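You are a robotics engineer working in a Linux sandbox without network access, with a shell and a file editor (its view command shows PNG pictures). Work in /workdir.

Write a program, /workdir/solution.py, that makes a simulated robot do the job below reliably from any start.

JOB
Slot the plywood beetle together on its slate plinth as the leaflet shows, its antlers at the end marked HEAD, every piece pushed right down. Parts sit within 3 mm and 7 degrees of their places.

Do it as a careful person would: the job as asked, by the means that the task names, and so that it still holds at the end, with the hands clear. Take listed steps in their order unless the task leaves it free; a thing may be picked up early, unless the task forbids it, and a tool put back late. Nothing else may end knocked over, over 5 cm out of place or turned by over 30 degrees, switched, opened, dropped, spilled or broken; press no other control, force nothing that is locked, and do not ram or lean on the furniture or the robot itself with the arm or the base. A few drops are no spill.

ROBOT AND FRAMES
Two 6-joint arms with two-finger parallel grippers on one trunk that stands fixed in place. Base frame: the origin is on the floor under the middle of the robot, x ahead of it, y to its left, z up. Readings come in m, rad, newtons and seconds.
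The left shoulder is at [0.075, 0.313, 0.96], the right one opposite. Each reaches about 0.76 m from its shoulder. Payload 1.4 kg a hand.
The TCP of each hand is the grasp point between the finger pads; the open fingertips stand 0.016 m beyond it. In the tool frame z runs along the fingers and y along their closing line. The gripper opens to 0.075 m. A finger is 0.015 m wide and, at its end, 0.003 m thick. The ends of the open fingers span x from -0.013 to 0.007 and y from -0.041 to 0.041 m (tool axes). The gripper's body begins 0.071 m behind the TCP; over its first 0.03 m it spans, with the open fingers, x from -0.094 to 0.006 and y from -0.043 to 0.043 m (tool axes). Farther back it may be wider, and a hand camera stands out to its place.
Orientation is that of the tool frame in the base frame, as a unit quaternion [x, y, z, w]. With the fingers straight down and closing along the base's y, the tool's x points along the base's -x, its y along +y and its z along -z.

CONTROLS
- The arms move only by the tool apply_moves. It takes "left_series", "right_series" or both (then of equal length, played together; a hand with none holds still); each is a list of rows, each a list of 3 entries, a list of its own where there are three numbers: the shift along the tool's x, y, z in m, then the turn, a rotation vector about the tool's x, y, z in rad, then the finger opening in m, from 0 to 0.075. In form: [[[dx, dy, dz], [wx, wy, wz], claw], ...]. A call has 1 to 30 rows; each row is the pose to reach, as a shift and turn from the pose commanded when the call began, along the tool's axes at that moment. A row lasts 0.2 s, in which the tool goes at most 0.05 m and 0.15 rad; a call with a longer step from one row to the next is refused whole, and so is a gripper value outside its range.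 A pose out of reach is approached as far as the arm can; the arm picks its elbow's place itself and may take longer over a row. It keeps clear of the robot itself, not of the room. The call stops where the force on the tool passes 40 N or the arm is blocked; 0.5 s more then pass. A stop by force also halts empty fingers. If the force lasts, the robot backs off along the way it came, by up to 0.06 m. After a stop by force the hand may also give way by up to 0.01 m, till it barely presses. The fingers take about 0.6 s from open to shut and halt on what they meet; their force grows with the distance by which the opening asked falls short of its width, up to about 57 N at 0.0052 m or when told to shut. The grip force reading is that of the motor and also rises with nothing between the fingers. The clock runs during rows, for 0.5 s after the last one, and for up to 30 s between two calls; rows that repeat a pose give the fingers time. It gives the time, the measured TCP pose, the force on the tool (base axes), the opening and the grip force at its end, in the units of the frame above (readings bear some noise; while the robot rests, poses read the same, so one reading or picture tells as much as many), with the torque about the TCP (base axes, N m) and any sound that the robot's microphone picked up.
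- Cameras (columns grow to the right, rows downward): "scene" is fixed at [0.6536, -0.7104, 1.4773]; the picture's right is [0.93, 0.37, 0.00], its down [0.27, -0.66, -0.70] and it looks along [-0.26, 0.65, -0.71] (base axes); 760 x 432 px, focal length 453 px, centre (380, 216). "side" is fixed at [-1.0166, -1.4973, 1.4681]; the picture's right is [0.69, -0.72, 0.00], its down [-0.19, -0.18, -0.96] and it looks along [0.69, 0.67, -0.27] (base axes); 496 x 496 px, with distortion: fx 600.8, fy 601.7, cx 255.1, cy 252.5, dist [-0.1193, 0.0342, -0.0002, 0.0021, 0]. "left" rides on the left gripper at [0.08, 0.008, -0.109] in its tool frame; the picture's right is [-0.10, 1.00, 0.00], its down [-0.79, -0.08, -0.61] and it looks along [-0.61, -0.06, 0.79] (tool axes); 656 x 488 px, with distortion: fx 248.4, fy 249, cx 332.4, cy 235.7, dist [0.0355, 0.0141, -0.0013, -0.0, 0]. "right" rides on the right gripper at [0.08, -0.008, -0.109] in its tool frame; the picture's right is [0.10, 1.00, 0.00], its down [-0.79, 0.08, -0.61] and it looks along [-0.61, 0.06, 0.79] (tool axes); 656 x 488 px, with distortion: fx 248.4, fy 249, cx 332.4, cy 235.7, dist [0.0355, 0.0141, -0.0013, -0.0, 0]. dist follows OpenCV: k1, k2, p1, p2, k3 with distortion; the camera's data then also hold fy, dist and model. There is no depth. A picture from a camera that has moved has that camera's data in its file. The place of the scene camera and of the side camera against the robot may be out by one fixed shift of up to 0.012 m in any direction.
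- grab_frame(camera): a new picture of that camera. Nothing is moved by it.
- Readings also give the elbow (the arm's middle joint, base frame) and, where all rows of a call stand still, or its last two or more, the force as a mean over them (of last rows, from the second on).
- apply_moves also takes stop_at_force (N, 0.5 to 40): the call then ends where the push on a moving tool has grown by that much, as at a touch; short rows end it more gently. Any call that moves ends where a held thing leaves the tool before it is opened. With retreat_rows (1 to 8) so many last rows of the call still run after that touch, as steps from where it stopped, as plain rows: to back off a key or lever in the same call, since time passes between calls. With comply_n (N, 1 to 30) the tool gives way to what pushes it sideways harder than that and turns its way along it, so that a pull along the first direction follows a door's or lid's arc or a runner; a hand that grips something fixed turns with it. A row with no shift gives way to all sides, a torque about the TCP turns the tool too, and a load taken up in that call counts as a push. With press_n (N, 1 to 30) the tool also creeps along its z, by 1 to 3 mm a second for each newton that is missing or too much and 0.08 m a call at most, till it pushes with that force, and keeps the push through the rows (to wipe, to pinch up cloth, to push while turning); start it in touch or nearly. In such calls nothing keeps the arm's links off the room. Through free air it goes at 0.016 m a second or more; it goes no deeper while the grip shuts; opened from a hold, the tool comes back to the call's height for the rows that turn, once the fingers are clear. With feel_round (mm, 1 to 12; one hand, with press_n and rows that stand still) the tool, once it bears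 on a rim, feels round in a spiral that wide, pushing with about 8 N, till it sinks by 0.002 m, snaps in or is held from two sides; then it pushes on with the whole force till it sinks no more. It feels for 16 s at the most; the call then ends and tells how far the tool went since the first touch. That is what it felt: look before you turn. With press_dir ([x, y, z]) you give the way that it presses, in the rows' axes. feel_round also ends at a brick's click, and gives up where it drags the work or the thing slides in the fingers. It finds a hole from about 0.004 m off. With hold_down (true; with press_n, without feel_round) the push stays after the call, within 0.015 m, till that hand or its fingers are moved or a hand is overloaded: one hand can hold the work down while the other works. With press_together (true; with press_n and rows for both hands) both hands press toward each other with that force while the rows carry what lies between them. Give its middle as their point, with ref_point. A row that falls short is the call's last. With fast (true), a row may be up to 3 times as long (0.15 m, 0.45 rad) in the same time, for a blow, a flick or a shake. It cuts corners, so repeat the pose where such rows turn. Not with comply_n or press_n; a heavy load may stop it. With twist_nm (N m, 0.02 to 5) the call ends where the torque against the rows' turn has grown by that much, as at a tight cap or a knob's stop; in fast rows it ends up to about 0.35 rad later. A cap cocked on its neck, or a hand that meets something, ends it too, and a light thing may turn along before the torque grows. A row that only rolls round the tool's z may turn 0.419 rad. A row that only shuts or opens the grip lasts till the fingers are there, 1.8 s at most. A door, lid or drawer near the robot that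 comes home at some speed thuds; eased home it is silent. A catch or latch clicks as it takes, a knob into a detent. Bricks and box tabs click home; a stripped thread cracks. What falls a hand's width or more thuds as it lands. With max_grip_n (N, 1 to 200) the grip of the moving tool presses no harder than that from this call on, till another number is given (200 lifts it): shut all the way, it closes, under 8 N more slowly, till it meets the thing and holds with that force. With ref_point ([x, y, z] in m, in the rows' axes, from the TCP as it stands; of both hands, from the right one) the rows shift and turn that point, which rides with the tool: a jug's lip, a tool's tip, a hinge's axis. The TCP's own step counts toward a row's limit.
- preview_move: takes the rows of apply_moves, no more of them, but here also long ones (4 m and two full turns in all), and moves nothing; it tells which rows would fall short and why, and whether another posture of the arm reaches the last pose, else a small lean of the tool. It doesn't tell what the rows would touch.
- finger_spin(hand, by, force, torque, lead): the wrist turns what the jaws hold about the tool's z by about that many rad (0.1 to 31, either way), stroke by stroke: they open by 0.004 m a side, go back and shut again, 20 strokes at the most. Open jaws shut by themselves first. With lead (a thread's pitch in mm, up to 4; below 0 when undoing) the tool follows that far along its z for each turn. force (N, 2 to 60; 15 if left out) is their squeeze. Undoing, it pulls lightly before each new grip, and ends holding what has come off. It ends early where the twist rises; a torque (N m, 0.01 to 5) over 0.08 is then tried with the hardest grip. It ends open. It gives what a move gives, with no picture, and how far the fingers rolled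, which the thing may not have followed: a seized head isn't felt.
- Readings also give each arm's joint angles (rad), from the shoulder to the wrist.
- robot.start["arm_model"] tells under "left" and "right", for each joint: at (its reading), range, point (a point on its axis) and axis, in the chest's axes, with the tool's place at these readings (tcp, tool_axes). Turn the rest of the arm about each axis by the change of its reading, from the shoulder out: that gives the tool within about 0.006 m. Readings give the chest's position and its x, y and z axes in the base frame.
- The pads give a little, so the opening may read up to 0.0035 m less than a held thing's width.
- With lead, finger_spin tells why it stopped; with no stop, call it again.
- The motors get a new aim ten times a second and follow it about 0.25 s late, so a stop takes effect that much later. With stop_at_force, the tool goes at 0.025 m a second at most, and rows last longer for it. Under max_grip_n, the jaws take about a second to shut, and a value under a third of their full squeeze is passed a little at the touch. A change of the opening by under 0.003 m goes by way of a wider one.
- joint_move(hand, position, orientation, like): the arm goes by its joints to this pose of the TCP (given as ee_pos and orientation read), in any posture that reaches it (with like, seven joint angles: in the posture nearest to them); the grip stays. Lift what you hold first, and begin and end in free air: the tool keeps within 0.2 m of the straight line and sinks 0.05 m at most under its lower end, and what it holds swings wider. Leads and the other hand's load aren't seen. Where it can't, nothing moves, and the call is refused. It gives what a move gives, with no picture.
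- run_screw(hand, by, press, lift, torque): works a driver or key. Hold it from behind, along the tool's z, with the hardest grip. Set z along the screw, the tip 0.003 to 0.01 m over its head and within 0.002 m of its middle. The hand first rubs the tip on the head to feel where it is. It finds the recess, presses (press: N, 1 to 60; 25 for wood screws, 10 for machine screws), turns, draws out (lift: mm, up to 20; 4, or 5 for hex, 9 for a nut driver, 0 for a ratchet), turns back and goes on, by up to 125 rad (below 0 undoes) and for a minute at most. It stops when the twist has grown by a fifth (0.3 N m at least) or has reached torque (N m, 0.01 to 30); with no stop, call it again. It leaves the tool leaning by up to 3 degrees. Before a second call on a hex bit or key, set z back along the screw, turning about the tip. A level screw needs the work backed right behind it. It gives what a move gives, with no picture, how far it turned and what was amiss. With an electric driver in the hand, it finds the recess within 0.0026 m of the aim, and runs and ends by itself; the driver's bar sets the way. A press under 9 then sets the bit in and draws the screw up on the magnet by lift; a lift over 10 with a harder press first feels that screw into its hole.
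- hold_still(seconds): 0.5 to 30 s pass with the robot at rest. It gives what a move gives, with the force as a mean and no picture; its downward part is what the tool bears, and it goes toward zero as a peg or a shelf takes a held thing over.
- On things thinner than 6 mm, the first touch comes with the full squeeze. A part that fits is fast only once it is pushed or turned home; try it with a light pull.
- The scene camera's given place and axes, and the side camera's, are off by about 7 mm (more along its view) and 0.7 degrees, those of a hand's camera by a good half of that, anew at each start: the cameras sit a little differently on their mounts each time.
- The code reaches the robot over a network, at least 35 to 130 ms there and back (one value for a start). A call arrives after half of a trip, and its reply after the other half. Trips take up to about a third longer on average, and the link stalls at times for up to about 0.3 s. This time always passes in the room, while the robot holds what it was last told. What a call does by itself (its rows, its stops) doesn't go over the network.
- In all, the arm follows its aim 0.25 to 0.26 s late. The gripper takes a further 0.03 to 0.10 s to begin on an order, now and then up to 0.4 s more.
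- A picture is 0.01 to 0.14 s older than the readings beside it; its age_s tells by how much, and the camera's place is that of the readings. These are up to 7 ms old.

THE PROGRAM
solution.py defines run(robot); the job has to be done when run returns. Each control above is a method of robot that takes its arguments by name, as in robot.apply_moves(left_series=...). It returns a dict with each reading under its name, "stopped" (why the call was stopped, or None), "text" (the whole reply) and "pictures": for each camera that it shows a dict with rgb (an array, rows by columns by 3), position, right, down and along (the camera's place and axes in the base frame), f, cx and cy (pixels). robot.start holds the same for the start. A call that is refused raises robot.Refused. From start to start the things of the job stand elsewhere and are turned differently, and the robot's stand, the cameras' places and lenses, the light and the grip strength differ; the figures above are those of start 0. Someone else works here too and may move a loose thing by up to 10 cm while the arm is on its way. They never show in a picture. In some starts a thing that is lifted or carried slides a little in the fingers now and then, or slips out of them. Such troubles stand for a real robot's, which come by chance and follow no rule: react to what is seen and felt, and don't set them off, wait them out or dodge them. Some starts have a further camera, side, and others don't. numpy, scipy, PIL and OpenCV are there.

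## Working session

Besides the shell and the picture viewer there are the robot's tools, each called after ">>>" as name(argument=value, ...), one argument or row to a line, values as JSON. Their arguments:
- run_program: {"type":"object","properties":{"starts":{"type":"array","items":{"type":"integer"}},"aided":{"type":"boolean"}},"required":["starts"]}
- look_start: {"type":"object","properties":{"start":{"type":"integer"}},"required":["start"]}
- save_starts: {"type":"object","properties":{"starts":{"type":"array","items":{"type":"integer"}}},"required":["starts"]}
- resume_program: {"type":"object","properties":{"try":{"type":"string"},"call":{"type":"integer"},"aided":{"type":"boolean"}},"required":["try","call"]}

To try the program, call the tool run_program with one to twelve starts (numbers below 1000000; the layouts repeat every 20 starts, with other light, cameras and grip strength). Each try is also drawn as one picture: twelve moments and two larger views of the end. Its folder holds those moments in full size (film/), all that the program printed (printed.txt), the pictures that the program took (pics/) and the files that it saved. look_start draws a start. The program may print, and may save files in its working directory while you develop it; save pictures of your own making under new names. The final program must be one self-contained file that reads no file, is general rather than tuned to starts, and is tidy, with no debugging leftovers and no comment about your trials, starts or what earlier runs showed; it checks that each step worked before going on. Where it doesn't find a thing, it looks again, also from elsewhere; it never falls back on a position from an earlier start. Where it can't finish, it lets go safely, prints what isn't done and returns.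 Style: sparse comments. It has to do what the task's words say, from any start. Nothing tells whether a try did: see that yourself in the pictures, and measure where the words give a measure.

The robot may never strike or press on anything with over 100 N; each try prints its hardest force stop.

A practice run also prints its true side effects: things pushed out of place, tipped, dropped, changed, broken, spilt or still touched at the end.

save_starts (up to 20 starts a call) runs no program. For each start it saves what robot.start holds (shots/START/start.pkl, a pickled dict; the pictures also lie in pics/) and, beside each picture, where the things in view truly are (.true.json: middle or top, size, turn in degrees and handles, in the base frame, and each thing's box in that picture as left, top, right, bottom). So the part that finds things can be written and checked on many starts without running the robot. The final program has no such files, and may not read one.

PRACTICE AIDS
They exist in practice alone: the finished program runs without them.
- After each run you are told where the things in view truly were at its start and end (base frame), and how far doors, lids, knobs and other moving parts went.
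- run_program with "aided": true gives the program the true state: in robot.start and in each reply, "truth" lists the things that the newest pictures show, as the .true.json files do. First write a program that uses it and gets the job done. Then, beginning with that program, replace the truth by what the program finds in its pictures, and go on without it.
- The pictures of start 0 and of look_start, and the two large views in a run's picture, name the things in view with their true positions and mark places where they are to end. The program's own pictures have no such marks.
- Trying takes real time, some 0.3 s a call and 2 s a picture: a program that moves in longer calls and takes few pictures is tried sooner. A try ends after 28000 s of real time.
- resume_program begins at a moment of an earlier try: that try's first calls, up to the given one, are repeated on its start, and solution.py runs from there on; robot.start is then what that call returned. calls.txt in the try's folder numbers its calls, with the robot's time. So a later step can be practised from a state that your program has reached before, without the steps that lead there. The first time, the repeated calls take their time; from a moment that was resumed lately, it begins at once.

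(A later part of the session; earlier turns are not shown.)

```bash
cd /workdir; cat src/k_fitting.py; cat dev/driver.py dev/lib.py; ls runs/031_start316 runs/031_start316/film
```

```text
CARRIERS = {"leg arch": "plinth", "name plate": "plinth", "spine": "leg arch", "wing case": "large rib"}
HOME = 0.0025


class Fitting:
    """A held piece on its way into its seat."""

    def __init__(self, skills, hand, seat):
        self.skills, self.scene, self.hand, self.piece, self.seat = skills, skills.scene, hand, hand.piece, seat
        self.entry, self.carrier = ENTRY[self.piece.name], CARRIERS.get(self.piece.name, "spine")
        self.eye = hand
        # Beyond the outer legs a plain push would tip the beetle, so there it aims inward.
        self.overhang = max(abs(seat[0, 3]) - LEG_STATIONS[-1] * MM, 0) / 0.042
        self.gentle = self.overhang > 0.6
        self.inward = -np.sign(seat[0, 3]) * self.overhang * self.scene.plinth.pose[:3, 0]
        # A wing case that misses outward slides down the ribs, so it is aimed toward the spine.
        self.bias = -0.0008 * np.sign(seat[1, 3]) * (self.piece.name == "wing case") * self.scene.plinth.pose[:3, 1]

    def target(self):
        """The seat, shifted along with the slots of the pieces that carry it."""
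        plinth, seat, shifts = self.scene.plinth, self.seat, []
        for other in self.scene.seated(self.carrier):
            along = seat[:3, 0]
            crossing = seat[:3, 3] + along * ((other.seat[:3, 3] - seat[:3, 3]) @ along) + Z * self.entry * 0.7
            shifts.append(carry(other.pose @ inv(other.seat), crossing) - carry(plinth.pose, crossing))
        return shifted(plinth.pose @ seat, (np.mean(shifts, 0) if shifts else 0) - 0.0005 * self.inward + self.bias)

    def goal(self, height):
        return lifted(self.target(), height) @ inv(self.piece.pose) @ self.hand.pose

    def said(self):
        return untwist(inv(self.target()) @ self.piece.pose) / MM

    @property
    def height(self):
        return self.piece.pose[2, 3] - self.target()[2, 3]

    @property
    def aside(self):
        return (self.piece.pose[:3, 3] - self.target()[:3, 3]) * (1, 1, 0)

    @property
    def yaw(self):
        return rotvec(self.piece.pose[:3, :3] @ self.target()[:3, :3].T)[2]

    @property
    def astray(self):
        return np.linalg.norm(self.aside) > 0.005

    def within_reach(self):
        """Whether the seat can be reached with the piece as it now lies in the fingers."""
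        fingers = carry(self.goal(0), gripper_points(self.piece.pinch.width, 0))
        return (np.isfinite(strain(self.hand, np.array([self.goal(0), self.goal(self.entry)]), 0.003)).all()
                and Obstacles(self.scene).clearance(fingers) > -0.002)

    def run(self):
        """True once the piece is seen to be home; else it is left in the air above its seat."""
        self.skills.travel(self.hand, self.goal(self.entry + 2 * HOVER))
        self.eye, matches = self.skills.observe(self.hand, self.entry + 2 * HOVER)
        built = self.scene.seated()
        if built and all(match.count(*built) > 80 and match.share(*built) < 0.2 for match in matches):
            raise Stuck("the beetle no longer stands as it was built")
        for attempt in range(14):
            if not self.within_reach():
                note("!! out of reach")
                break
            if self.enter(attempt) and self.drive():
                return True
            if self.astray and self.height < self.entry:
                self.withdraw()
        self.withdraw()
        return False

    def withdraw(self):
        self.hand.ease()
        self.hand.line(lifted(self.hand.pose, max(self.entry + 0.012 - self.height, 0)), 0.006)

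    def enter(self, attempt):
        """Come down on the level where the piece may catch; True once it is past."""
        hand, level = self.hand, min(self.height, self.entry)
        depth = 0.007 if self.gentle else 0.009
        hand.approach(self.goal(level + 0.017), self.goal(level + 0.003), self.goal(level - depth))
        note("peck", self.said(), hand.force, hand.drift / MM)
        aside, yaw = self.aside, self.yaw
        if level - 0.004 < self.height < level + 0.001:
            hand.go_on(self.goal(level - 1.4 * depth))
            note("nudge", self.said(), hand.force)
        if self.height < level - 0.004:
            return not self.astray
        if self.height > level + 0.003 or attempt % 3 == 1:
            self.piece.loosen(self.piece.pinch.slide / 2)
            self.skills.look(self.eye)
        self.skills.look(hand)
        note("seen", self.said())
        if self.height < level - 0.003:
            return not self.astray
        if (self.carrier == "plinth" or attempt > 1) and not self.gentle and self.height < level + 0.003 and self.work(5):
            return True
        hand.learn(0.45 * aside.clip(-0.0025, 0.0025), 0.4 * yaw)
        return False

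    def work(self, cycles):
        """Twist the piece under a light push until it sinks."""
        level = self.height
        for cycle in range(cycles):
            if np.linalg.norm(self.aside) > 0.003:
                break
            force = (-400 * self.aside).clip(-1, 1) + 3.5 * self.inward - 4 * Z
            swing = (0.035, 0.05, 0.065)[min(cycle, 2)] if self.carrier == "plinth" else 0.03
            self.hand.wiggle(force, self.piece.pose[:3, 3], -self.yaw, swing)
            note("wiggled", self.said(), self.hand.force)
            if self.height < level - 0.0035:
                self.hand.ease()
                return True
        return False

    def drive(self):
        """Lower the piece along its slot and press it home; True if it is seen to be there."""
        hand, gentle = self.hand, self.gentle
        while self.height > (0.008 if gentle else 0.004):
            before = self.height
            if np.linalg.norm(self.aside) > 0.0012:
                hand.learn(0.4 * self.aside.clip(-0.0025, 0.0025))
            hand.go_on(self.goal(max(before - (0.009 if gentle else 0.012), 0.003 if gentle else -0.004)))
            note("down", self.said(), hand.force)
            if self.astray:
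                return False
            if before - self.height < 0.0015:
                break
        if self.height < 0.0105 or not gentle:
            self.press()
            if 0.003 < self.height < 0.0105:
                self.press()
        if self.settled():
            return True
        if self.height < 0.0105 and not self.astray:
            self.work(2)
            self.press()
            return self.settled()
        self.skills.look(hand)
        return False

    def press(self):
        force = 5.5 * self.inward - (10 - 4 * self.overhang) * Z
        self.hand.push(force, carry(self.piece.pose, 0.012 * Z), np.clip(self.height, 0, 0.009))
        note("pressed", self.said(), self.hand.force)

    def settled(self):
        self.hand.ease()
        self.piece.loosen(self.piece.pinch.slide / 2)
        self.skills.jostle()
        self.skills.look(self.eye)
        note("seen", self.said())
        return self.height < HOME and not self.astray

    def tow(self, distance):
        """Pull the plinth toward the robot by the leg that stands in it, no harder than it takes."""
        hand, plinth = self.hand, self.scene.plinth
        start, force, done = self.piece.pose, 6, 0
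        grasp, lengthwise = inv(start) @ hand.pose, abs(start[0, 0])
        while done < distance - 0.003 and force < 22:
            pull = -force * X - (1 + (0.15 + 0.25 * lengthwise) * force) * Z
            wind = hand.wind(pull, carry(self.piece.pose, (0.01 + 0.018 * lengthwise) * Z))
            aim = hand.nearby([shifted(start, -min(done + 0.008, distance) * X) @ grasp])[0] + wind
            hand.follow(np.linspace(hand.aim, aim, 4)[1:], onward=True)
            before, done = done, start[0, 3] - self.piece.pose[0, 3]
            note("tow", "%.1f %.1f" % (force, done / MM), untwist(inv(start) @ self.piece.pose) / MM, hand.force)
            force += 0.8 * (done - before < 0.003)
        hand.ease()
        moved = upright(self.piece.pose) @ inv(upright(start)) @ plinth.pose
        moved[2, 3] = plinth.pose[2, 3]
        plinth.put(plinth.parent, inv(plinth.parent.pose) @ moved, spread((5, 5, 0), (0, 0, 2)))
        self.piece.loosen(2 * self.piece.pinch.slide)
        for viewer in (self.eye, hand):
            self.skills.look(viewer)

    def release(self):
        """Let go; True if the piece is then seen to be right down."""
        piece, scene = self.piece, self.scene
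        spine = scene.seated("spine") if self.carrier not in ("plinth", "leg arch") else []
        parent, local = (spine[0], inv(spine[0].seat) @ self.seat) if spine else (scene.plinth, self.seat)
        piece.seat = self.seat
        self.skills.let_go(self.hand, "seated", parent, local, SLACK.get(piece.name, RIB_SLACK) + spread((0, 0, 1), 0))
        self.skills.jostle()
        return self.stays()

    def stays(self):
        """Whether the piece is seen right down, from where the hands are or else from better places."""
        missed = 0
        for viewer, anew in ((self.eye, False), (self.hand, False), (self.hand.other, True), (self.hand, True)):
            if anew and not self.skills.watch(viewer, self.piece):
                continue
            match = self.skills.look(viewer, self.piece)
            note("seated?", self.piece.name, self.said(), "%.2f" % match.share(self.piece), match.count(self.piece))
            if match.share(self.piece) > 0.25 and self.height < HOME:
                return True
            missed += missing(match, self.piece)
        note("not seated", self.said())
        return self.height < HOME and missed < 2
import sys; sys.path.insert(0,'/workdir/dev')
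import lib
from lib import *
RESUME={}
def run(robot):
    robot=Counted(robot);st=int(os.getcwd().split('start')[1].split('_')[0])
    if st in RESUME:
        K,robot.n=load('/workdir/runs/'+RESUME[st],robot);K.filled=len(K.scene.seated());K.__class__=J=Job
        if not hasattr(K.scene,'untaught'):
            K.scene.untaught=Scene(Fake(st%20)).untaught
            for h in K.hands: h.bearings=True
        K.survey=lambda: K.__dict__.pop('survey')
        def again(r):
            lib.Job=J;return K
        lib.Job=again
    lib.print=lambda *a,**k:(print(*a,**k),k or note('END',*a))
    lib.run(robot)
import glob as _g,os,sys,pickle,json,time
os.environ.setdefault('OMP_NUM_THREADS','1');os.environ.setdefault('OPENBLAS_NUM_THREADS','1')
for _f in sorted(_g.glob('/workdir/src/[a-z]_*.py')): exec(compile(open(_f).read(),_f,'exec'))
from vw import g,sheet,lab
np.set_printoptions(precision=2,suppress=True,linewidth=200)
class Fake:
    def __init__(s,st): s.start=pickle.load(open(f'/workdir/shots/{st}/start.pkl','rb'))
def truth(st): return json.load(open(f'/workdir/shots/{st}/pics/000_scene.true.json'))['things']
def overlay(v,bodies,wanted,z=2,crop=None,p=.7):
    u,vv=np.meshgrid(np.arange(v.w*z)/z,np.arange(v.h*z)/z)
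    U=np.stack([u,vv],-1)
    if crop: U=U[int(crop[1]*z):int(crop[3]*z),int(crop[0]*z):int(crop[2]*z)]
    im=np.ascontiguousarray(g((255*v.sample(U)**(1/GAMMA)).clip(0,255)[:,:,::-1],p))
    if wanted:
        uv=v.edge_points(bodies,wanted,3)[2]
        if crop: uv=uv-crop[:2]
        for a in uv: cv2.circle(im,tuple(np.round(a*z*16).astype(int)),8,(0,255,0),-1,cv2.LINE_AA,4)
    return im
def yawof(T): return np.arctan2(T[1,0],T[0,0])/DEG
LAY={0:(0,0),1:(0,-50),2:(-50,0),3:(-150,0),4:(-200,0),5:(-50,-50),6:(-150,50),7:(-50,50),8:(-50,-50),9:(-50,50),10:(-50,50),11:(-100,0),12:(0,50),13:(-100,50),14:(-150,0),15:(-100,0),16:(-50,-50),17:(-50,-50),18:(-100,0),19:(0,0)}
PL={0:(.522,.025,-163),1:(.534,-.021,101),2:(.474,.017,-83),3:(.405,.01,-100),4:(.319,.029,70),5:(.495,-.029,-113),6:(.377,.069,-87),7:(.469,.128,171),8:(.491,-.039,-80),9:(.49,.071,-114),10:(.47,.051,31),11:(.419,.044,26),12:(.548,.075,-99),13:(.468,.078,-91),14:(.392,.005,-93),15:(.426,.015,-88),16:(.478,-.094,-178),17:(.467,.003,-177),18:(.39,.008,-93),19:(.522,.07,-165)}
def ideal(st):
    S=Scene(Fake(st));ox,oy=LAY[st]
    S.racks[0].put(S.bench,frame(p=[.545+ox*MM,-.279+oy*MM,0]),ANYWHERE*0);S.racks[1].put(S.bench,frame(p=[.545+ox*MM,.3025+oy*MM,0]),ANYWHERE*0)
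    S.plinth.put(S.bench,frame(turn(Z*PL[st][2]*DEG),[*PL[st][:2],0]),ANYWHERE*0)
    for s in S.slabs: s.found=True
    return S
COUNT=[0];LOGF=[None];T0=time.time()
class Counted:
    def __init__(s,r,n=0): s.r,s.n,s.start,s.last=r,n,r.start,None
    def __getattr__(s,k):
        f=getattr(s.r,k)
        if k=='Refused': return f
        def call(**a):
            s.n+=1;s.last=r=f(**a)
            t=' '.join(l[:110] for l in r['text'].split('\n') if l.strip() and not l.strip().startswith(('clock','left_','right_','chest','stops so far','truth')) and 'joints allow' not in l)
            if k!='grab_frame' and (t or r.get('stopped')): note('!!',k,s.n,t[:200] or r.get('stopped'))
            return r
        return call
REG={}
for _n,_k in KINDS.items(): REG['k'+_n]=_k;REG['s'+_n]=_k.solid
class _P(pickle.Pickler):
    def persistent_id(s,o):
        if isinstance(o,(Counted,Fake)): return 'robot'
        if isinstance(o,(Kind,Solid)): return next((n for n,v in REG.items() if v is o),None)
def dump(o,path): _P(open(path,'wb')).dump(o)
def load(path,robot=None):
    u=pickle.Unpickler(open(path,'rb'));u.persistent_load=lambda n:robot if n=='robot' else REG[n];return u.load()
def show(K,h,v,tag='',z=1.5,crop=None):
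    S=K.scene;v.pose=h.camera.pose;th=S.things()
    if crop is None:
        f=h.other.piece or h.piece
        c=np.array([330,160]) if f is None or f is h.piece else v.project(carry(inv(v.pose),f.pose[:3,3])).clip((200,150),(456,338))
        crop=(int(c[0])-200,int(c[1])-150,int(c[0])+200,int(c[1])+150)
    return lab(overlay(v,S.bodies(th),th,z=z,crop=crop),tag)
def note(*w):
    if LOGF[0] is None: LOGF[0]=open('log.txt','w')
    if w[0]=='before look':
        COUNT[0]+=1;_,K,h,v=w;tag=sys._getframe(2).f_code.co_name;dump((K,h,{k:x for k,x in v.picture.items()},tag),'k%03d.pkl'%COUNT[0]);return
    if w[0]=='checkpoint':
        K=w[1];k=len(K.scene.seated());n=K.hands[0].robot.n;dump((K,n),'c%02d.pkl'%k);w=('#####',k,'call',n,'cpu %.0f'%time.process_time())
    if w[0]=='look':
        _,K,h,v,m=w;tag=sys._getframe(2).f_code.co_name;th=K.scene.things();held=h.piece or h.other.piece
        low=['%s %.2f/%d'%(b.name,m.share(b),m.count(b)) for b in th if m.count(b)>40 and m.share(b)<.35]
        w=('LOOK',COUNT[0],h.side[0],tag,'%.2f/%d'%(m.share(*th),m.count(*th)))+(('held %.2f/%d'%(m.share(held),m.count(held)),held.off/MM) if held else ())+tuple(low)
        tr=h.robot.last.get('truth') if getattr(h.robot,'last',None) else None
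        if tr and held:
            c=carry(held.pose,[held.kind.outline[:,0].mean()*0,0,held.kind.height*MM/2]);d=min((np.array(t['centre'])-c for t in tr),key=np.linalg.norm);w+=('true',d/MM)
    with np.printoptions(precision=1): print('%4d'%(time.time()-T0),*w,file=LOGF[0],flush=True)
def relook(run,i,**k):
    K,h,pic,tag=load(f'/workdir/runs/{run}/k{i:03d}.pkl');v=View(pic);m=K.fit(h,v);return K,h,v,m,tag
runs/031_start316:
c00.pkl
c01.pkl
c02.pkl
c03.pkl
c04.pkl
c05.pkl
c06.pkl
c07.pkl
c08.pkl
c09.pkl
c10.pkl
calls.txt
film
film.png
k001.pkl
k002.pkl
k003.pkl
k004.pkl
k005.pkl
k006.pkl
k007.pkl
k008.pkl
k009.pkl
k010.pkl
k011.pkl
k012.pkl
k013.pkl
k014.pkl
k015.pkl
k016.pkl
k017.pkl
k018.pkl
k019.pkl
k020.pkl
k021.pkl
k022.pkl
k023.pkl
k024.pkl
k025.pkl
k026.pkl
k027.pkl
k028.pkl
k029.pkl
k030.pkl
k031.pkl
k032.pkl
k033.pkl
k034.pkl
k035.pkl
k036.pkl
k037.pkl
k038.pkl
k039.pkl
k040.pkl
k041.pkl
k042.pkl
k043.pkl
k044.pkl
k045.pkl
k046.pkl
k047.pkl
k048.pkl
k049.pkl
k050.pkl
k051.pkl
k052.pkl
k053.pkl
k054.pkl
k055.pkl
k056.pkl
k057.pkl
k058.pkl
k059.pkl
k060.pkl
k061.pkl
k062.pkl
k063.pkl
log.txt
pics
printed.txt
solution.py

runs/031_start316/film:
00_0s.png
01_41s.png
02_94s.png
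03_120s.png
04_150s.png
05_192s.png
06_261s.png
07_327s.png
08_407s.png
09_513s.png
10_669s.png
11_840s.png
```

View /workdir/runs/031_start316/film.png

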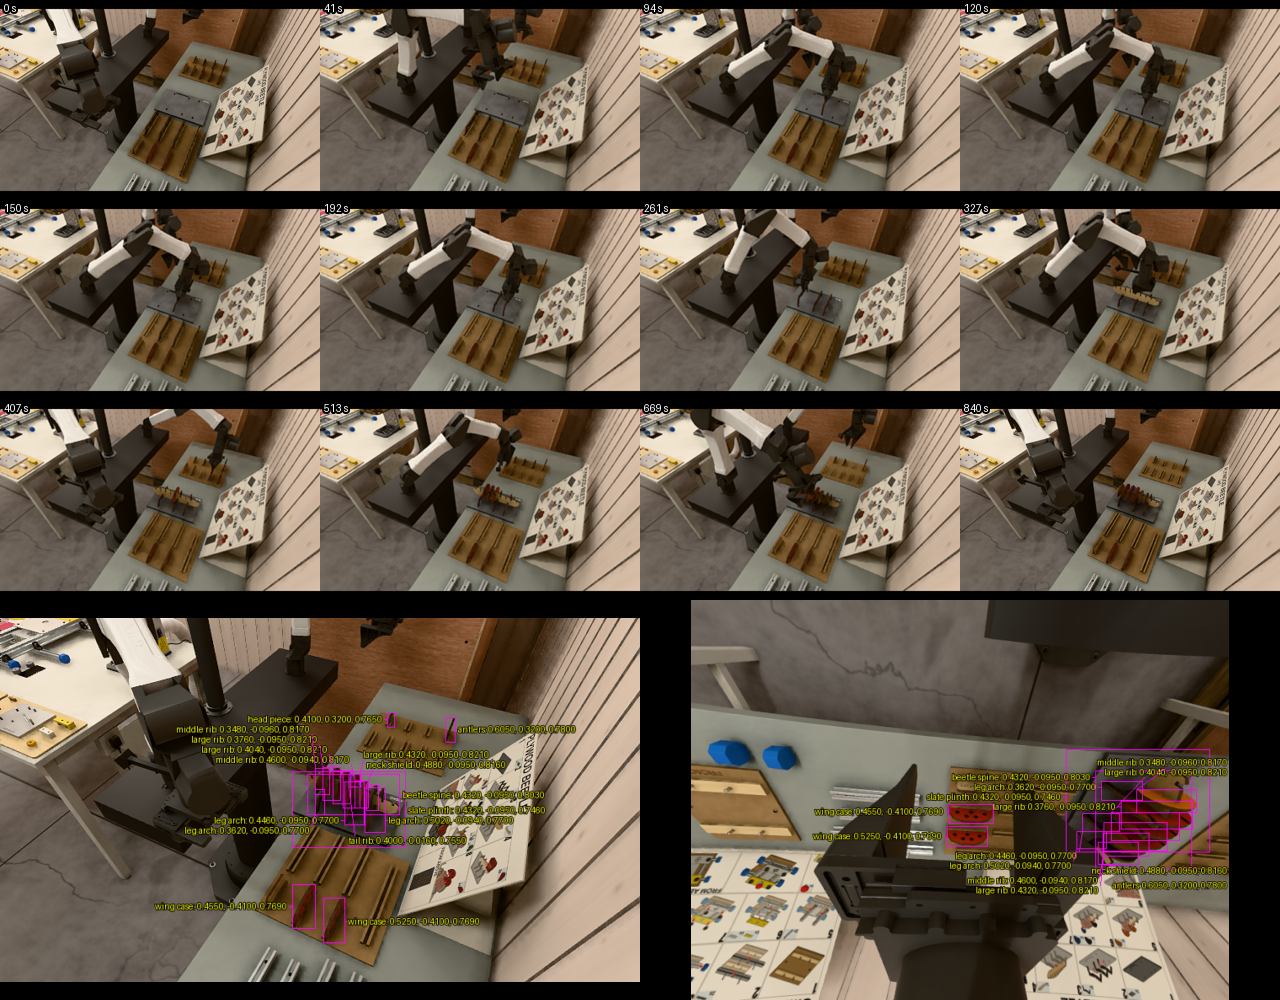

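```bash
cd /workdir; for s in 300 307 316 319 317; do echo == $s; grep -h " tow " runs/031_start$s/log.txt | tail -4 | cut -c1-120; done; grep -l "slipped" runs/*/log.txt; sed -n 318,332p runs/031_start316/calls.txt | cut -c1-200
```

```text
== 300
 324 tow 14.8 21.6 [ -4.9 -21.1  -0.4 -37.1   7.9  -7.7] [1.5 0.8 3.3]
 330 tow 14.8 41.6 [ -9.4 -40.7  -0.4 -41.7   7.5 -15.6] [3.6 1.1 3.3]
 337 LOOK 6 r tow 0.53/1320 held 0.50/129 [  2.2  -0.1  -0.   -0.2 -19.1   1.4] true [ 2.6 -1.9 -2. ]
 341 LOOK 7 l tow 0.59/958 held 0.52/83 [  0.1  -0.1  -0.7   0.5 -23.3   1.4] true [ 3.2 -1.7 -2.6]
== 307
 251 tow 12.4 18.9 [  4.8 -18.3  -2.4 -23.6  -5.9  -5.9] [17.1  0.4  9.4]
 255 tow 12.4 55.7 [  9.3 -54.9  -1.4 -83.5  -6.3 -12.2] [16.  -1.7  3.4]
 262 LOOK 5 r tow 0.57/1643 held 0.58/144 [ -2.3   0.2  -4.8   1.   78.4 -14.5] true [11.7  4.4 -5.7]
 266 LOOK 6 l tow 0.58/848 held 0.61/93 [ -3.7   0.2  -5.1   3.   81.5 -14.6] true [10.4  3.8 -5.6]
== 316
 341 tow 11.6 10.2 [  0.8  10.2  -0.3 -15.5  -7.5   6.1] [14.6 -0.2  3.7]
 343 tow 12.4 52.9 [  0.4  52.9   0.7 116.7   4.5 -12.6] [12.6  0.7  3.9]
 352 LOOK 8 l tow 0.60/1694 held 0.58/103 [  2.6  -0.3  -3.   -1.3 -29.3  14.2] true [ 4.4 -8.  -3. ]
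 357 LOOK 9 r tow 0.33/530 held 0.54/131 [  2.6  -0.3  -3.   -1.3 -29.3  14.2] plinth 0.23/332 true [ 4.4 -8.  -3. ]
== 319
 303 tow 13.2 24.8 [ -3.6 -24.7  -0.1   6.2 -18.1 -10.6] [-0.2  1.6  4. ]
 309 tow 13.2 44.5 [ -7.2 -44.2   0.2 -39.5 -15.3 -19.7] [2.4 0.9 3.3]
 315 LOOK 6 r tow 0.53/659 held 0.66/139 [-0.4 -0.1 -0.   2.1  3.9  7.4] true [12.  -9.8 -3. ]
 319 LOOK 7 l tow 0.58/898 held 0.43/96 [-0.4 -0.1 -0.   3.4  3.2  8.6] true [ 11.5 -10.3  -2.7]
== 317
 308 tow 11.6 31.3 [-0.1 31.4  0.3  5.8  3.6 12. ] [18.1  0.8  2.9]
 312 tow 11.6 42.4 [-0.3 42.6  0.2 15.   5.8  9. ] [14.4  1.8  2.8]
 320 LOOK 6 l tow 0.61/939 held 0.56/129 [  5.   -0.    0.3  -0.1 -12.4  -0.1] true [ 1.  -5.9 -1.9]
 324 LOOK 7 r tow 0.57/766 held 0.47/140 [  4.2  -0.   -0.1  -1.3 -10.4  -1.2] true [ 0.1 -5.5 -1.7]
runs/028_start256/log.txt
runs/030_start256/log.txt
runs/031_start316/log.txt
318 672.2 s apply_moves
319 673.4 s hold_still
320 673.5 s grab_frame
321 678.0 s apply_moves
322 679.2 s apply_moves
323 681.3 s apply_moves
324 682.8 s apply_moves
325 686.9 s apply_moves
326 693.6 s apply_moves
327 695.1 s apply_moves
328 696.3 s apply_moves
329 701.1 s apply_moves
330 702.2 s hold_still
331 702.4 s grab_frame
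332 709.5 s hold_still
```

```bash
cd /workdir; for s in 300 307 316 319 312 301; do echo == $s; grep -h " tow [0-9]" runs/031_start$s/log.txt | cut -c1-120 | tail -12; done; for f in runs/02[6-9]_start*/log.txt; do a=$(grep -h " tow [0-9]" $f | awk '{printf "%s/%s ", $3,$4}'); [ -n "$a" ] && echo $f $a | cut -c1-260; done
```

```text
== 300
 284 tow 8.4 -2.2 [-0.7  2.5  0.3 37.  -1.7  5.2] [0.6 1.3 0.5]
 288 tow 9.2 -2.1 [-0.5  2.3  0.5 40.5  1.   4.8] [0.  0.9 1.3]
 293 tow 10.0 -1.2 [-0.9  1.5  0.1 35.8  5.2  2.6] [0.7 1.  3.4]
 298 tow 10.8 -1.1 [-1.   1.4 -0.1 33.7  6.9  4.8] [0.  2.2 2.7]
 303 tow 11.6 -0.5 [-0.8  0.7 -0.3 32.7  3.9  6.1] [-0.5  1.3  3.1]
 308 tow 12.4 -0.4 [-0.9  0.7 -0.4 33.1  6.5  6.2] [0.5 0.3 3.4]
 314 tow 13.2 0.8 [-1.3 -0.4 -0.5 34.8  2.2  3.9] [1.5 1.6 5.4]
 318 tow 14.0 1.4 [-1.1 -1.1 -0.5 34.8  2.2  3.9] [0.1 3.1 6.2]
 324 tow 14.8 21.6 [ -4.9 -21.1  -0.4 -37.1   7.9  -7.7] [1.5 0.8 3.3]
 330 tow 14.8 41.6 [ -9.4 -40.7  -0.4 -41.7   7.5 -15.6] [3.6 1.1 3.3]
 337 LOOK 6 r tow 0.53/1320 held 0.50/129 [  2.2  -0.1  -0.   -0.2 -19.1   1.4] true [ 2.6 -1.9 -2. ]
 341 LOOK 7 l tow 0.59/958 held 0.52/83 [  0.1  -0.1  -0.7   0.5 -23.3   1.4] true [ 3.2 -1.7 -2.6]
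== 307
 217 tow 6.8 5.8 [ 2.1 -5.5 -0.6 23.7 -2.6 -1.7] [ 8.2 -0.3  3.3]
 221 tow 7.6 -0.4 [ 1.3  0.6  0.7 48.4 -1.6 -2.6] [0.9 0.  0.9]
 225 tow 8.4 -0.4 [ 1.3  0.6  0.6 38.   1.8 -2.3] [0.3 0.5 0.5]
 229 tow 9.2 0.3 [ 1.4 -0.1  0.7 28.5  2.4 -4.7] [-0.4  1.5  1.3]
 233 tow 10.0 0.2 [ 1.8  0.1  0.6 29.3  1.1 -1.5] [1.4 0.3 0.7]
 238 tow 10.8 0.2 [ 2.   0.1  0.8 30.   1.2 -4.3] [ 1.  -0.2  1.9]
 243 tow 11.6 0.4 [ 2.3 -0.   0.8 30.   1.2 -4.3] [3.3 1.  2.4]
 247 tow 12.4 4.8 [ 2.5 -4.5  0.6 15.2  0.  -2.1] [2.4 1.  0.9]
 251 tow 12.4 18.9 [  4.8 -18.3  -2.4 -23.6  -5.9  -5.9] [17.1  0.4  9.4]
 255 tow 12.4 55.7 [  9.3 -54.9  -1.4 -83.5  -6.3 -12.2] [16.  -1.7  3.4]
 262 LOOK 5 r tow 0.57/1643 held 0.58/144 [ -2.3   0.2  -4.8   1.   78.4 -14.5] true [11.7  4.4 -5.7]
 266 LOOK 6 l tow 0.58/848 held 0.61/93 [ -3.7   0.2  -5.1   3.   81.5 -14.6] true [10.4  3.8 -5.6]
== 316
 318 tow 6.0 4.9 [  0.6   4.9   0.9 -10.5  -8.3   3.1] [16.3  3.9  2.1]
 321 tow 6.0 5.0 [  0.7   5.    0.6 -25.  -10.9   3.5] [13.1  2.9  0.8]
 324 tow 6.8 5.9 [  0.3   5.9  -0.  -23.7  -9.6   3.5] [ 6.3 -3.2  2.9]
 326 tow 7.6 6.2 [  0.5   6.1  -0.  -22.2  -8.3   6.2] [ 7.6 -2.4  2.2]
 329 tow 8.4 6.8 [  0.5   6.8  -0.2 -19.5  -8.5   3.4] [12.3  0.1  3.8]
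 332 tow 9.2 7.1 [  0.5   7.1  -0.2 -20.9  -7.1   6.2] [13.9  1.6  5. ]
 335 tow 10.0 7.4 [  0.4   7.4  -0.2 -22.5  -8.5   6.3] [12.8  0.3  4.6]
 338 tow 10.8 7.9 [  0.4   7.9  -0.2 -21.   -7.2   6.2] [15.3  0.4  3.6]
 341 tow 11.6 10.2 [  0.8  10.2  -0.3 -15.5  -7.5   6.1] [14.6 -0.2  3.7]
 343 tow 12.4 52.9 [  0.4  52.9   0.7 116.7   4.5 -12.6] [12.6  0.7  3.9]
 352 LOOK 8 l tow 0.60/1694 held 0.58/103 [  2.6  -0.3  -3.   -1.3 -29.3  14.2] true [ 4.4 -8.  -3. ]
 357 LOOK 9 r tow 0.33/530 held 0.54/131 [  2.6  -0.3  -3.   -1.3 -29.3  14.2] plinth 0.23/332 true [ 4.4 -8.  -3. ]
== 319
 264 tow 7.6 5.4 [-0.6 -5.5 -1.9 28.7 -9.3 -1.5] [12.9 -0.2  3.2]
 268 tow 8.4 -0.6 [  0.2   0.6   1.   52.4 -14.3  -1.8] [1.4 0.2 1.1]
 272 tow 9.2 -0.4 [ 0.4  0.3  0.5 41.2 -4.9 -1.8] [0.  0.4 0.5]
 278 tow 10.0 1.8 [-0.1 -1.8  0.3 29.8  2.8 -2.3] [-0.3  1.4  1.2]
 283 tow 10.8 2.0 [ 0.1 -2.1 -0.2 29.4 -0.9 -1.8] [-0.5  1.4  3.1]
 287 tow 11.6 1.8 [ 0.3 -2.  -0.3 32.1 -1.  -0.9] [1.3 0.5 5.4]
 293 tow 12.4 3.1 [-0.  -3.3 -0.4 26.1 -2.8 -1.7] [-1.9  1.6  4.3]
 298 tow 13.2 20.8 [ -3.4 -20.6  -0.1 -27.5  -2.  -10.1] [-2.7  1.9  2.8]
 303 tow 13.2 24.8 [ -3.6 -24.7  -0.1   6.2 -18.1 -10.6] [-0.2  1.6  4. ]
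 309 tow 13.2 44.5 [ -7.2 -44.2   0.2 -39.5 -15.3 -19.7] [2.4 0.9 3.3]
 315 LOOK 6 r tow 0.53/659 held 0.66/139 [-0.4 -0.1 -0.   2.1  3.9  7.4] true [12.  -9.8 -3. ]
 319 LOOK 7 l tow 0.58/898 held 0.43/96 [-0.4 -0.1 -0.   3.4  3.2  8.6] true [ 11.5 -10.3  -2.7]
== 312
 301 tow 10.8 0.9 [ -0.6  -1.2   2.4  13.6 -35.6  -5.1] [ 0.3 -0.4  3.2]
 306 tow 11.6 0.8 [ -0.6  -1.    2.5  18.1 -37.2  -5.7] [0.5 0.1 4.2]
 311 tow 12.4 1.3 [ -1.1  -1.2   2.3  15.6 -37.4  -4.4] [-0.4  0.   4.6]
 316 tow 13.2 4.3 [ -4.1  -1.4   2.4  13.  -35.8  -3.2] [-0.9  0.9  3.5]
 321 tow 13.2 4.2 [ -4.   -1.4   2.5  15.7 -40.   -4.5] [ 0.6 -0.2  5.2]
 325 tow 14.0 14.0 [-13.6  -3.1   1.    8.   -6.5  -6.1] [-0.1 -0.9  4.9]
 330 tow 14.0 26.9 [-26.5  -4.7   1.    3.1   7.2  -1.1] [1.6 0.3 5.5]
 335 tow 14.0 32.9 [-32.4  -5.8   1.4  -0.2  -4.1  -2.4] [-1.4  1.2  5.5]
 340 tow 14.0 33.5 [-32.9  -5.7   2.1   0.9 -12.4   2. ] [-0.3  0.9  5.1]
 344 tow 14.8 41.9 [-41.3  -6.7   1.1   0.3   4.5  -6. ] [-0.7  0.6  4.1]
 351 LOOK 6 r tow 0.55/532 held 0.70/101 [  1.6   0.    0.6   2.5 -45.3   6.6] true [-2.4 -1.2 -2.2]
 355 LOOK 7 l tow 0.64/1637 held 0.51/96 [  1.1   0.    0.3   3.2 -43.6   8.7] true [-2.4 -1.2 -2. ]
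== 301
 286 tow 9.2 6.7 [ -6.4   2.2   0.5   6.5 -22.5   5.6] [18.4  3.6  5.5]
 290 tow 10.0 -1.2 [  1.3   0.7   3.1  -1.7 -48.    4.9] [ 2.   1.1 -0.1]
 296 tow 10.8 -2.3 [  2.4   0.7   2.5 -12.2 -43.1   9.1] [3.2 1.6 1.4]
 300 tow 11.6 -0.5 [  0.7   1.    2.4 -17.7 -34.7  10. ] [ 2.4  0.3 -0.1]
 306 tow 12.4 0.2 [ -0.1   1.    2.6 -24.  -36.1  10.9] [2.6 1.2 1.6]
 311 tow 13.2 0.1 [  0.    0.9   2.7 -30.5 -39.4  11.9] [6.5 3.7 3.3]
 315 tow 14.0 1.0 [ -0.9   0.9   2.5 -28.4 -37.7  12.2] [2.7 2.1 3.5]
 320 tow 14.8 5.0 [ -4.7   1.9   2.3 -20.8 -26.2   9.1] [2.6 1.4 2.4]
 324 tow 14.8 21.9 [-21.3   5.    1.3  -3.9  20.7  16.9] [5.3 2.9 2.9]
 330 tow 14.8 40.1 [-39.4   7.5   0.7  -1.5  28.7   8.8] [5.6 2.2 4.4]
 336 LOOK 6 l tow 0.57/1034 held 0.50/113 [  4.5  -0.    1.2   1.  -71.2  -0.1] true [ 6.  -9.1 -2. ]
 340 LOOK 7 r tow 0.55/1415 held 0.42/116 [  3.2  -0.    0.9   1.1 -69.1  -0.6] true [ 6.2 -9.  -2.3]
runs/027_start220/log.txt 6.0/5.0 6.0/4.9 6.8/5.5 7.6/5.7 8.4/-0.6 9.2/-0.0 10.0/-0.0 10.8/0.4 11.6/0.9 12.4/1.0 13.2/1.3 14.0/16.8 14.0/38.1 8/r 9/l
runs/027_start221/log.txt 6.0/6.1 6.0/6.0 6.8/-0.6 7.6/-0.7 8.4/-0.9 9.2/-1.3 10.0/7.1 10.0/14.0 10.0/18.7 10.0/25.0 10.0/30.8 10.0/35.6 6/l 7/r
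runs/027_start232/log.txt 6.0/4.7 6.0/4.3 6.8/-1.5 7.6/-1.3 8.4/-1.6 9.2/-2.2 10.0/-1.9 10.8/-2.0 11.6/-1.6 12.4/-1.6 13.2/-0.5 14.0/-0.0 14.8/4.1 14.8/9.1 14.8/20.8 14.8/32.6 14.8/43.6 8/r 9/l
runs/027_start239/log.txt 6.0/3.8 6.0/4.0 6.8/-1.2 7.6/-1.2 8.4/-0.9 9.2/-0.9 10.0/-0.9 10.8/-0.8 11.6/-0.8 12.4/-0.3 13.2/0.5 14.0/5.8 14.0/24.5 14.0/39.1 5/r 6/l
runs/028_start247/log.txt 6.0/4.6 6.0/4.5 6.8/5.5 7.6/6.1 8.4/-0.4 9.2/0.5 10.0/3.4 10.8/6.0 11.6/8.7 12.4/19.0 12.4/37.4 5/r 6/l
runs/028_start256/log.txt 6.0/4.3 6.0/4.5 6.8/5.0 7.6/5.6 8.4/6.3 9.2/7.2 10.0/10.6 10.0/6.2 10.8/31.8 10.8/46.2 37/l 38/r
runs/028_start257/log.txt 6.0/4.3 6.0/4.5 6.8/5.3 7.6/-0.5 8.4/6.4 8.4/5.9 9.2/7.5 10.0/11.3 10.0/18.0 10.0/24.7 10.0/30.8 10.0/36.1 6/l 7/r
```

```bash
cd /workdir; for d in runs/*_start*; do s=${d##*start}; if [ $((s%20)) -eq 16 ]; then echo $d $(grep -c "thud" $d/log.txt 2>/dev/null) $(grep END $d/log.txt 2>/dev/null | cut -c1-90); fi; done; echo; grep -l thud runs/*/log.txt | while read f; do echo $f $(grep thud $f | head -2 | cut -c1-60) ; done; ls runs | wc -l; cat src/d_chain.py; cat dev/toy.py
```

```text
runs/019_start76
runs/021_start116 0 1217 END Stuck('the tail rib does not go in')
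runs/024_start216 0
runs/028_start256 1 2113 END Stopped: the large rib is not to be found. Not done: large rib, large rib, middle
runs/029_start256 0
runs/030_start256 0 662 END Stopped: the neck shield is not to be found standing. Not done: neck shield, tail
runs/031_start316 1 1505 END Stopped: the tail rib is not to be found standing. Not done: tail rib, antlers, h

runs/021_start121/log.txt 1006 !! apply_moves 362 None heard: thud
runs/022_start141/log.txt 219 !! apply_moves 71 None heard: thud
runs/028_start256/log.txt 2072 !! apply_moves 397 heard: thud stopped in row 20 (left
runs/031_start316/log.txt 1294 !! apply_moves 326 heard: thud
105
def spin(axis, angle):
    T = np.zeros(np.shape(angle) + (4, 4))
    i, j = (axis + 1) % 3, (axis + 2) % 3
    T[..., axis, axis] = T[..., 3, 3] = 1
    T[..., i, i] = T[..., j, j] = np.cos(angle)
    T[..., j, i] = np.sin(angle)
    T[..., i, j] = -np.sin(angle)
    return T


class Chain:
    """Closed-form kinematics of one arm: azimuth, three pitches, wrist yaw and roll."""

    AXES = (2, 1, 1, 1, 2, 0)

    def __init__(self, start, side):
        model = start["arm_model"][side]
        self.real = [i for i, axis in enumerate(model["axis"]) if np.any(axis)]
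        chest = frame(np.array(start["chest axes"]).T, start["chest position"])
        point = carry(chest, model["point"])[self.real]
        axis = (np.array(model["axis"]) @ chest[:3, :3].T)[self.real]
        tool = chest @ frame(Rotation.from_matrix(np.array(model["tool_axes"]).T).as_matrix(), model["tcp"])
        wrist = point[5] + axis[5] * ((point[4] - point[5]) @ axis[5])
        self.upper, self.fore, self.link = np.linalg.norm(np.diff([*point[1:4], wrist], axis=0), axis=1)
        self.root = np.r_[point[0, :2], point[1, 2]]
        self.out = np.linalg.norm(point[1] - self.root)
        self.wrist = carry(inv(tool), wrist)
        self.tool = frame(np.array([-Z, Y, X]).T) @ frame(p=-self.wrist)
        self.steps = [self.root, self.out * X, self.upper * X, self.fore * X, self.link * X, 0 * X]
        self.sign = np.ones(6)
        home = self.solve(tool)
        own = [T[:3, k] for T, k in zip(self.frames(home), self.AXES)]
        self.sign = np.sign((own * axis).sum(1))
        self.zero = home - self.sign * np.array(model["at"])[self.real]
        self.limits = np.sort(self.zero[:, None] + self.sign[:, None] * np.array(model["range"])[self.real], 1)
        self.limits[2, 0] = max(self.limits[2, 0], 0.03)

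    def frames(self, q):
        T, out = np.eye(4), []
        for k, (step, axis) in enumerate(zip(self.steps, self.AXES)):
            T = T @ frame(p=step) @ spin(axis, q[..., k])
            out.append(T)
        return out

    def pose(self, q):
        return self.frames(q)[-1] @ self.tool

    def solve(self, T):
        wrist = T[..., :3, :3] @ self.wrist + T[..., :3, 3] - self.root
        azimuth = np.arctan2(wrist[..., 1], wrist[..., 0])
        R = (spin(2, -azimuth) @ T)[..., :3, :3]
        pitch = np.arctan2(-R[..., 2, 2], R[..., 0, 2])
        yaw = np.arcsin(R[..., 1, 2].clip(-1, 1))
        roll = np.arctan2(R[..., 1, 0], R[..., 1, 1])
        r = np.hypot(wrist[..., 0], wrist[..., 1]) - self.out - self.link * np.cos(pitch)
        h = wrist[..., 2] + self.link * np.sin(pitch)
        a, b, d = self.upper, self.fore, np.hypot(r, h)
        elbow = np.arccos(((d * d - a * a - b * b) / (2 * a * b)).clip(-1, 1))
        shoulder = np.arctan2(-h, r) - np.arctan2(b * np.sin(elbow), a + b * np.cos(elbow))
        return np.stack([azimuth, shoulder, elbow, pitch - shoulder - elbow, yaw, roll], -1)

    def spare(self, q):
        """How much farther the elbow could stretch the arm."""
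        return (self.upper + self.fore) * (1 - np.cos(q[..., 2].clip(0) / 2))

    def slack(self, q):
        return np.minimum(q - self.limits[:, 0], self.limits[:, 1] - q).min(-1)

    def jacobian(self, q):
        frames = self.frames(q)
        tip = (frames[-1] @ self.tool)[:3, 3]
        return np.array([np.r_[np.cross(T[:3, k], tip - T[:3, 3]), T[:3, k]] for T, k in zip(frames, self.AXES)]).T

    def load(self, q):
        """Rough gravity torque on each joint."""
        frames = self.frames(q)
        masses = ((1, 0.13, 1.4), (2, 0.12, 1.0), (4, 0, 0.8), (5, 0.08, 0.8))
        return np.array([sum(9.81 * kg * np.cross(Z, carry(frames[i], along * X) - T[:3, 3]) @ T[:3, axis]
                             for i, along, kg in masses if i >= j) for j, (T, axis) in enumerate(zip(frames, self.AXES))])
from lib import *
class Toy:
    class Refused(Exception): pass
    def __init__(s,st,events=None):
        s.start=Fake(st).start;s.S=ideal(st);s.cmd={h.side:h.chain.pose(h.q) for h in s.S.hands};s.w={k:.075 for k in s.cmd};s.n=0;s.events=events or (lambda s:None);s.rng=np.random.default_rng(0)
        s.H={h.side:h for h in s.S.hands}
    def reply(s,stopped=None):
        r=dict(stopped=stopped,text='')
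        for k,h in s.H.items():
            T=h.chain.pose(h.q);r.update({k+'_ee_pos':T[:3,3].tolist(),k+'_orientation':Rotation.from_matrix(T[:3,:3]).as_quat().tolist(),k+'_width':s.w[k],k+'_ft_force':[0,0,0],k+'_joint angles':[0]*7})
            for pair in (h.fingers,h.masks):
                for f,sg in zip(pair,(-1,1)): f.local=frame(p=sg*s.w[k]/2*Y)
        return r
    def floor(s,p):
        loc=inv(s.S.plinth.pose)@p.pose
        for name,seat in sum(STEPS,[]):
            if name==p.name and np.linalg.norm((loc-seat)[:2,3])<.013: return (s.S.plinth.pose@seat)[2,3]
        z=s.S.ground(p.pose[:3,3])
        return z if z==z else .746
    def goto(s,h,T):
        q=h.chain.solve(T)
        if h.chain.slack(q)<0 or q[2]<0.01: note('TOY out of reach',q)
        q0=h.q;f=s.floor(h.piece) if h.piece else 0;z0=h.piece.pose[2,3] if h.piece else 0
        h.tool.q=h.q.clip(q-FRICTION,q+FRICTION);h.tool.lean=np.tanh((q-h.q)/(.5*FRICTION));s.S.belief.refresh()
        if h.piece:
            z=h.piece.pose[2,3]
            if f>.76 and z0<f+.009 and z<f+.009:
                h.tool.q=h.chain.solve(lifted(h.chain.pose(q0),z-z0));s.S.belief.refresh();z=h.piece.pose[2,3]
            if z<f or (z0<f+.001 and (h.chain.pose(q)[2,3]<h.chain.pose(q0)[2,3])):
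                h.tool.q=q0+(h.q-q0)*np.clip((z0-f)/max(z0-z,1e-6),0,1)*(z0>f+.001);s.S.belief.refresh()
    def apply_moves(s,max_grip_n=None,**a):
        (k,rows),=a.items();k=k[:-7];h=s.H[k];o=s.cmd[k];last=o;assert 1<=len(rows)<=30
        for d,w,c in rows:
            T=o@twist(np.r_[d,w]);st=untwist(inv(last)@T);assert np.linalg.norm(st[:3])<.05 and np.linalg.norm(st[3:])<.15 and 0<=c<=.075;last=T
            s.goto(h,T)
            if c<.005 and not h.piece and s.w[k]>.005:
                for p in s.S.pieces:
                    if p.kind.distance(carry(inv(p.pose)@h.pose,[[0,0,.01]]))[0]<.006:
                        G=grasps(p.name)[0];Skills.take_up(None,h,p,G[np.abs(G-inv(p.pose)@h.pose)[:,:3].__mul__([1,1,1,30]).sum((1,2)).argmin()]);break
            if c>.008 and h.piece:
                p=h.piece;h.piece=None
                if p.parent is h.tool:
                    T2=frame(turn(Z*yawof(p.pose)*DEG),[*p.pose[:2,3],s.floor(p)]);L=inv(s.S.plinth.pose)@T2;L=min([L+0]*0+[w for n,se in sum(STEPS,[]) if n==p.name for w in (se,se@spin(2,np.pi)) if np.abs(w-L)[:3].__mul__([1,1,1,30]).max()<.45] or [L],key=lambda w:np.abs(w-L).sum());p.put(s.S.plinth,L,IN_GROOVE);p.place='seated'
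            s.w[k]=max(c,h.piece.pinch.width-.0005 if h.piece else 0)
        s.cmd[k]=last;s.n+=1;s.events(s);return s.reply()
    def joint_move(s,hand,position,orientation,like):
        s.cmd[hand]=frame(Rotation.from_quat(orientation).as_matrix(),position);s.goto(s.H[hand],s.cmd[hand]);return s.reply()
    def hold_still(s,seconds): return s.reply()
    def grab_frame(s,camera):
        h=s.H[camera];T=h.chain.pose(h.q)@h.camera.local;p=dict(s.start['pictures'][camera],position=T[:3,3],right=T[:3,0],down=T[:3,1],along=T[:3,2],dist=[0]*5);p['fy']=p['f']
        v=View(p);v.pose=h.camera.pose;B=s.S.slabs+s.S.pieces+[b for x in s.S.hands for b in x.fingers+[x.palm]]+[s.S.bench]
        big=copy(v);big.f,big.c,big.w,big.h=2*v.f,2*v.c+.5,2*v.w,2*v.h
        ids,_,col,_=big.render(B);im=cv2.resize(np.nan_to_num(col,nan=200)[ids].astype(np.float32),(v.w,v.h),interpolation=cv2.INTER_AREA)
        p['rgb']=(cv2.GaussianBlur(im,(0,0),.6)+s.rng.normal(size=im.shape)*2).clip(0,255).astype(np.uint8)
        return dict(pictures={camera:p},text='',stopped=None)
if __name__=='__main__':
    os.makedirs('/tmp/toy'+sys.argv[1],exist_ok=True);os.chdir('/tmp/toy'+sys.argv[1])
    run(Counted(Toy(int(sys.argv[1]))))
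```

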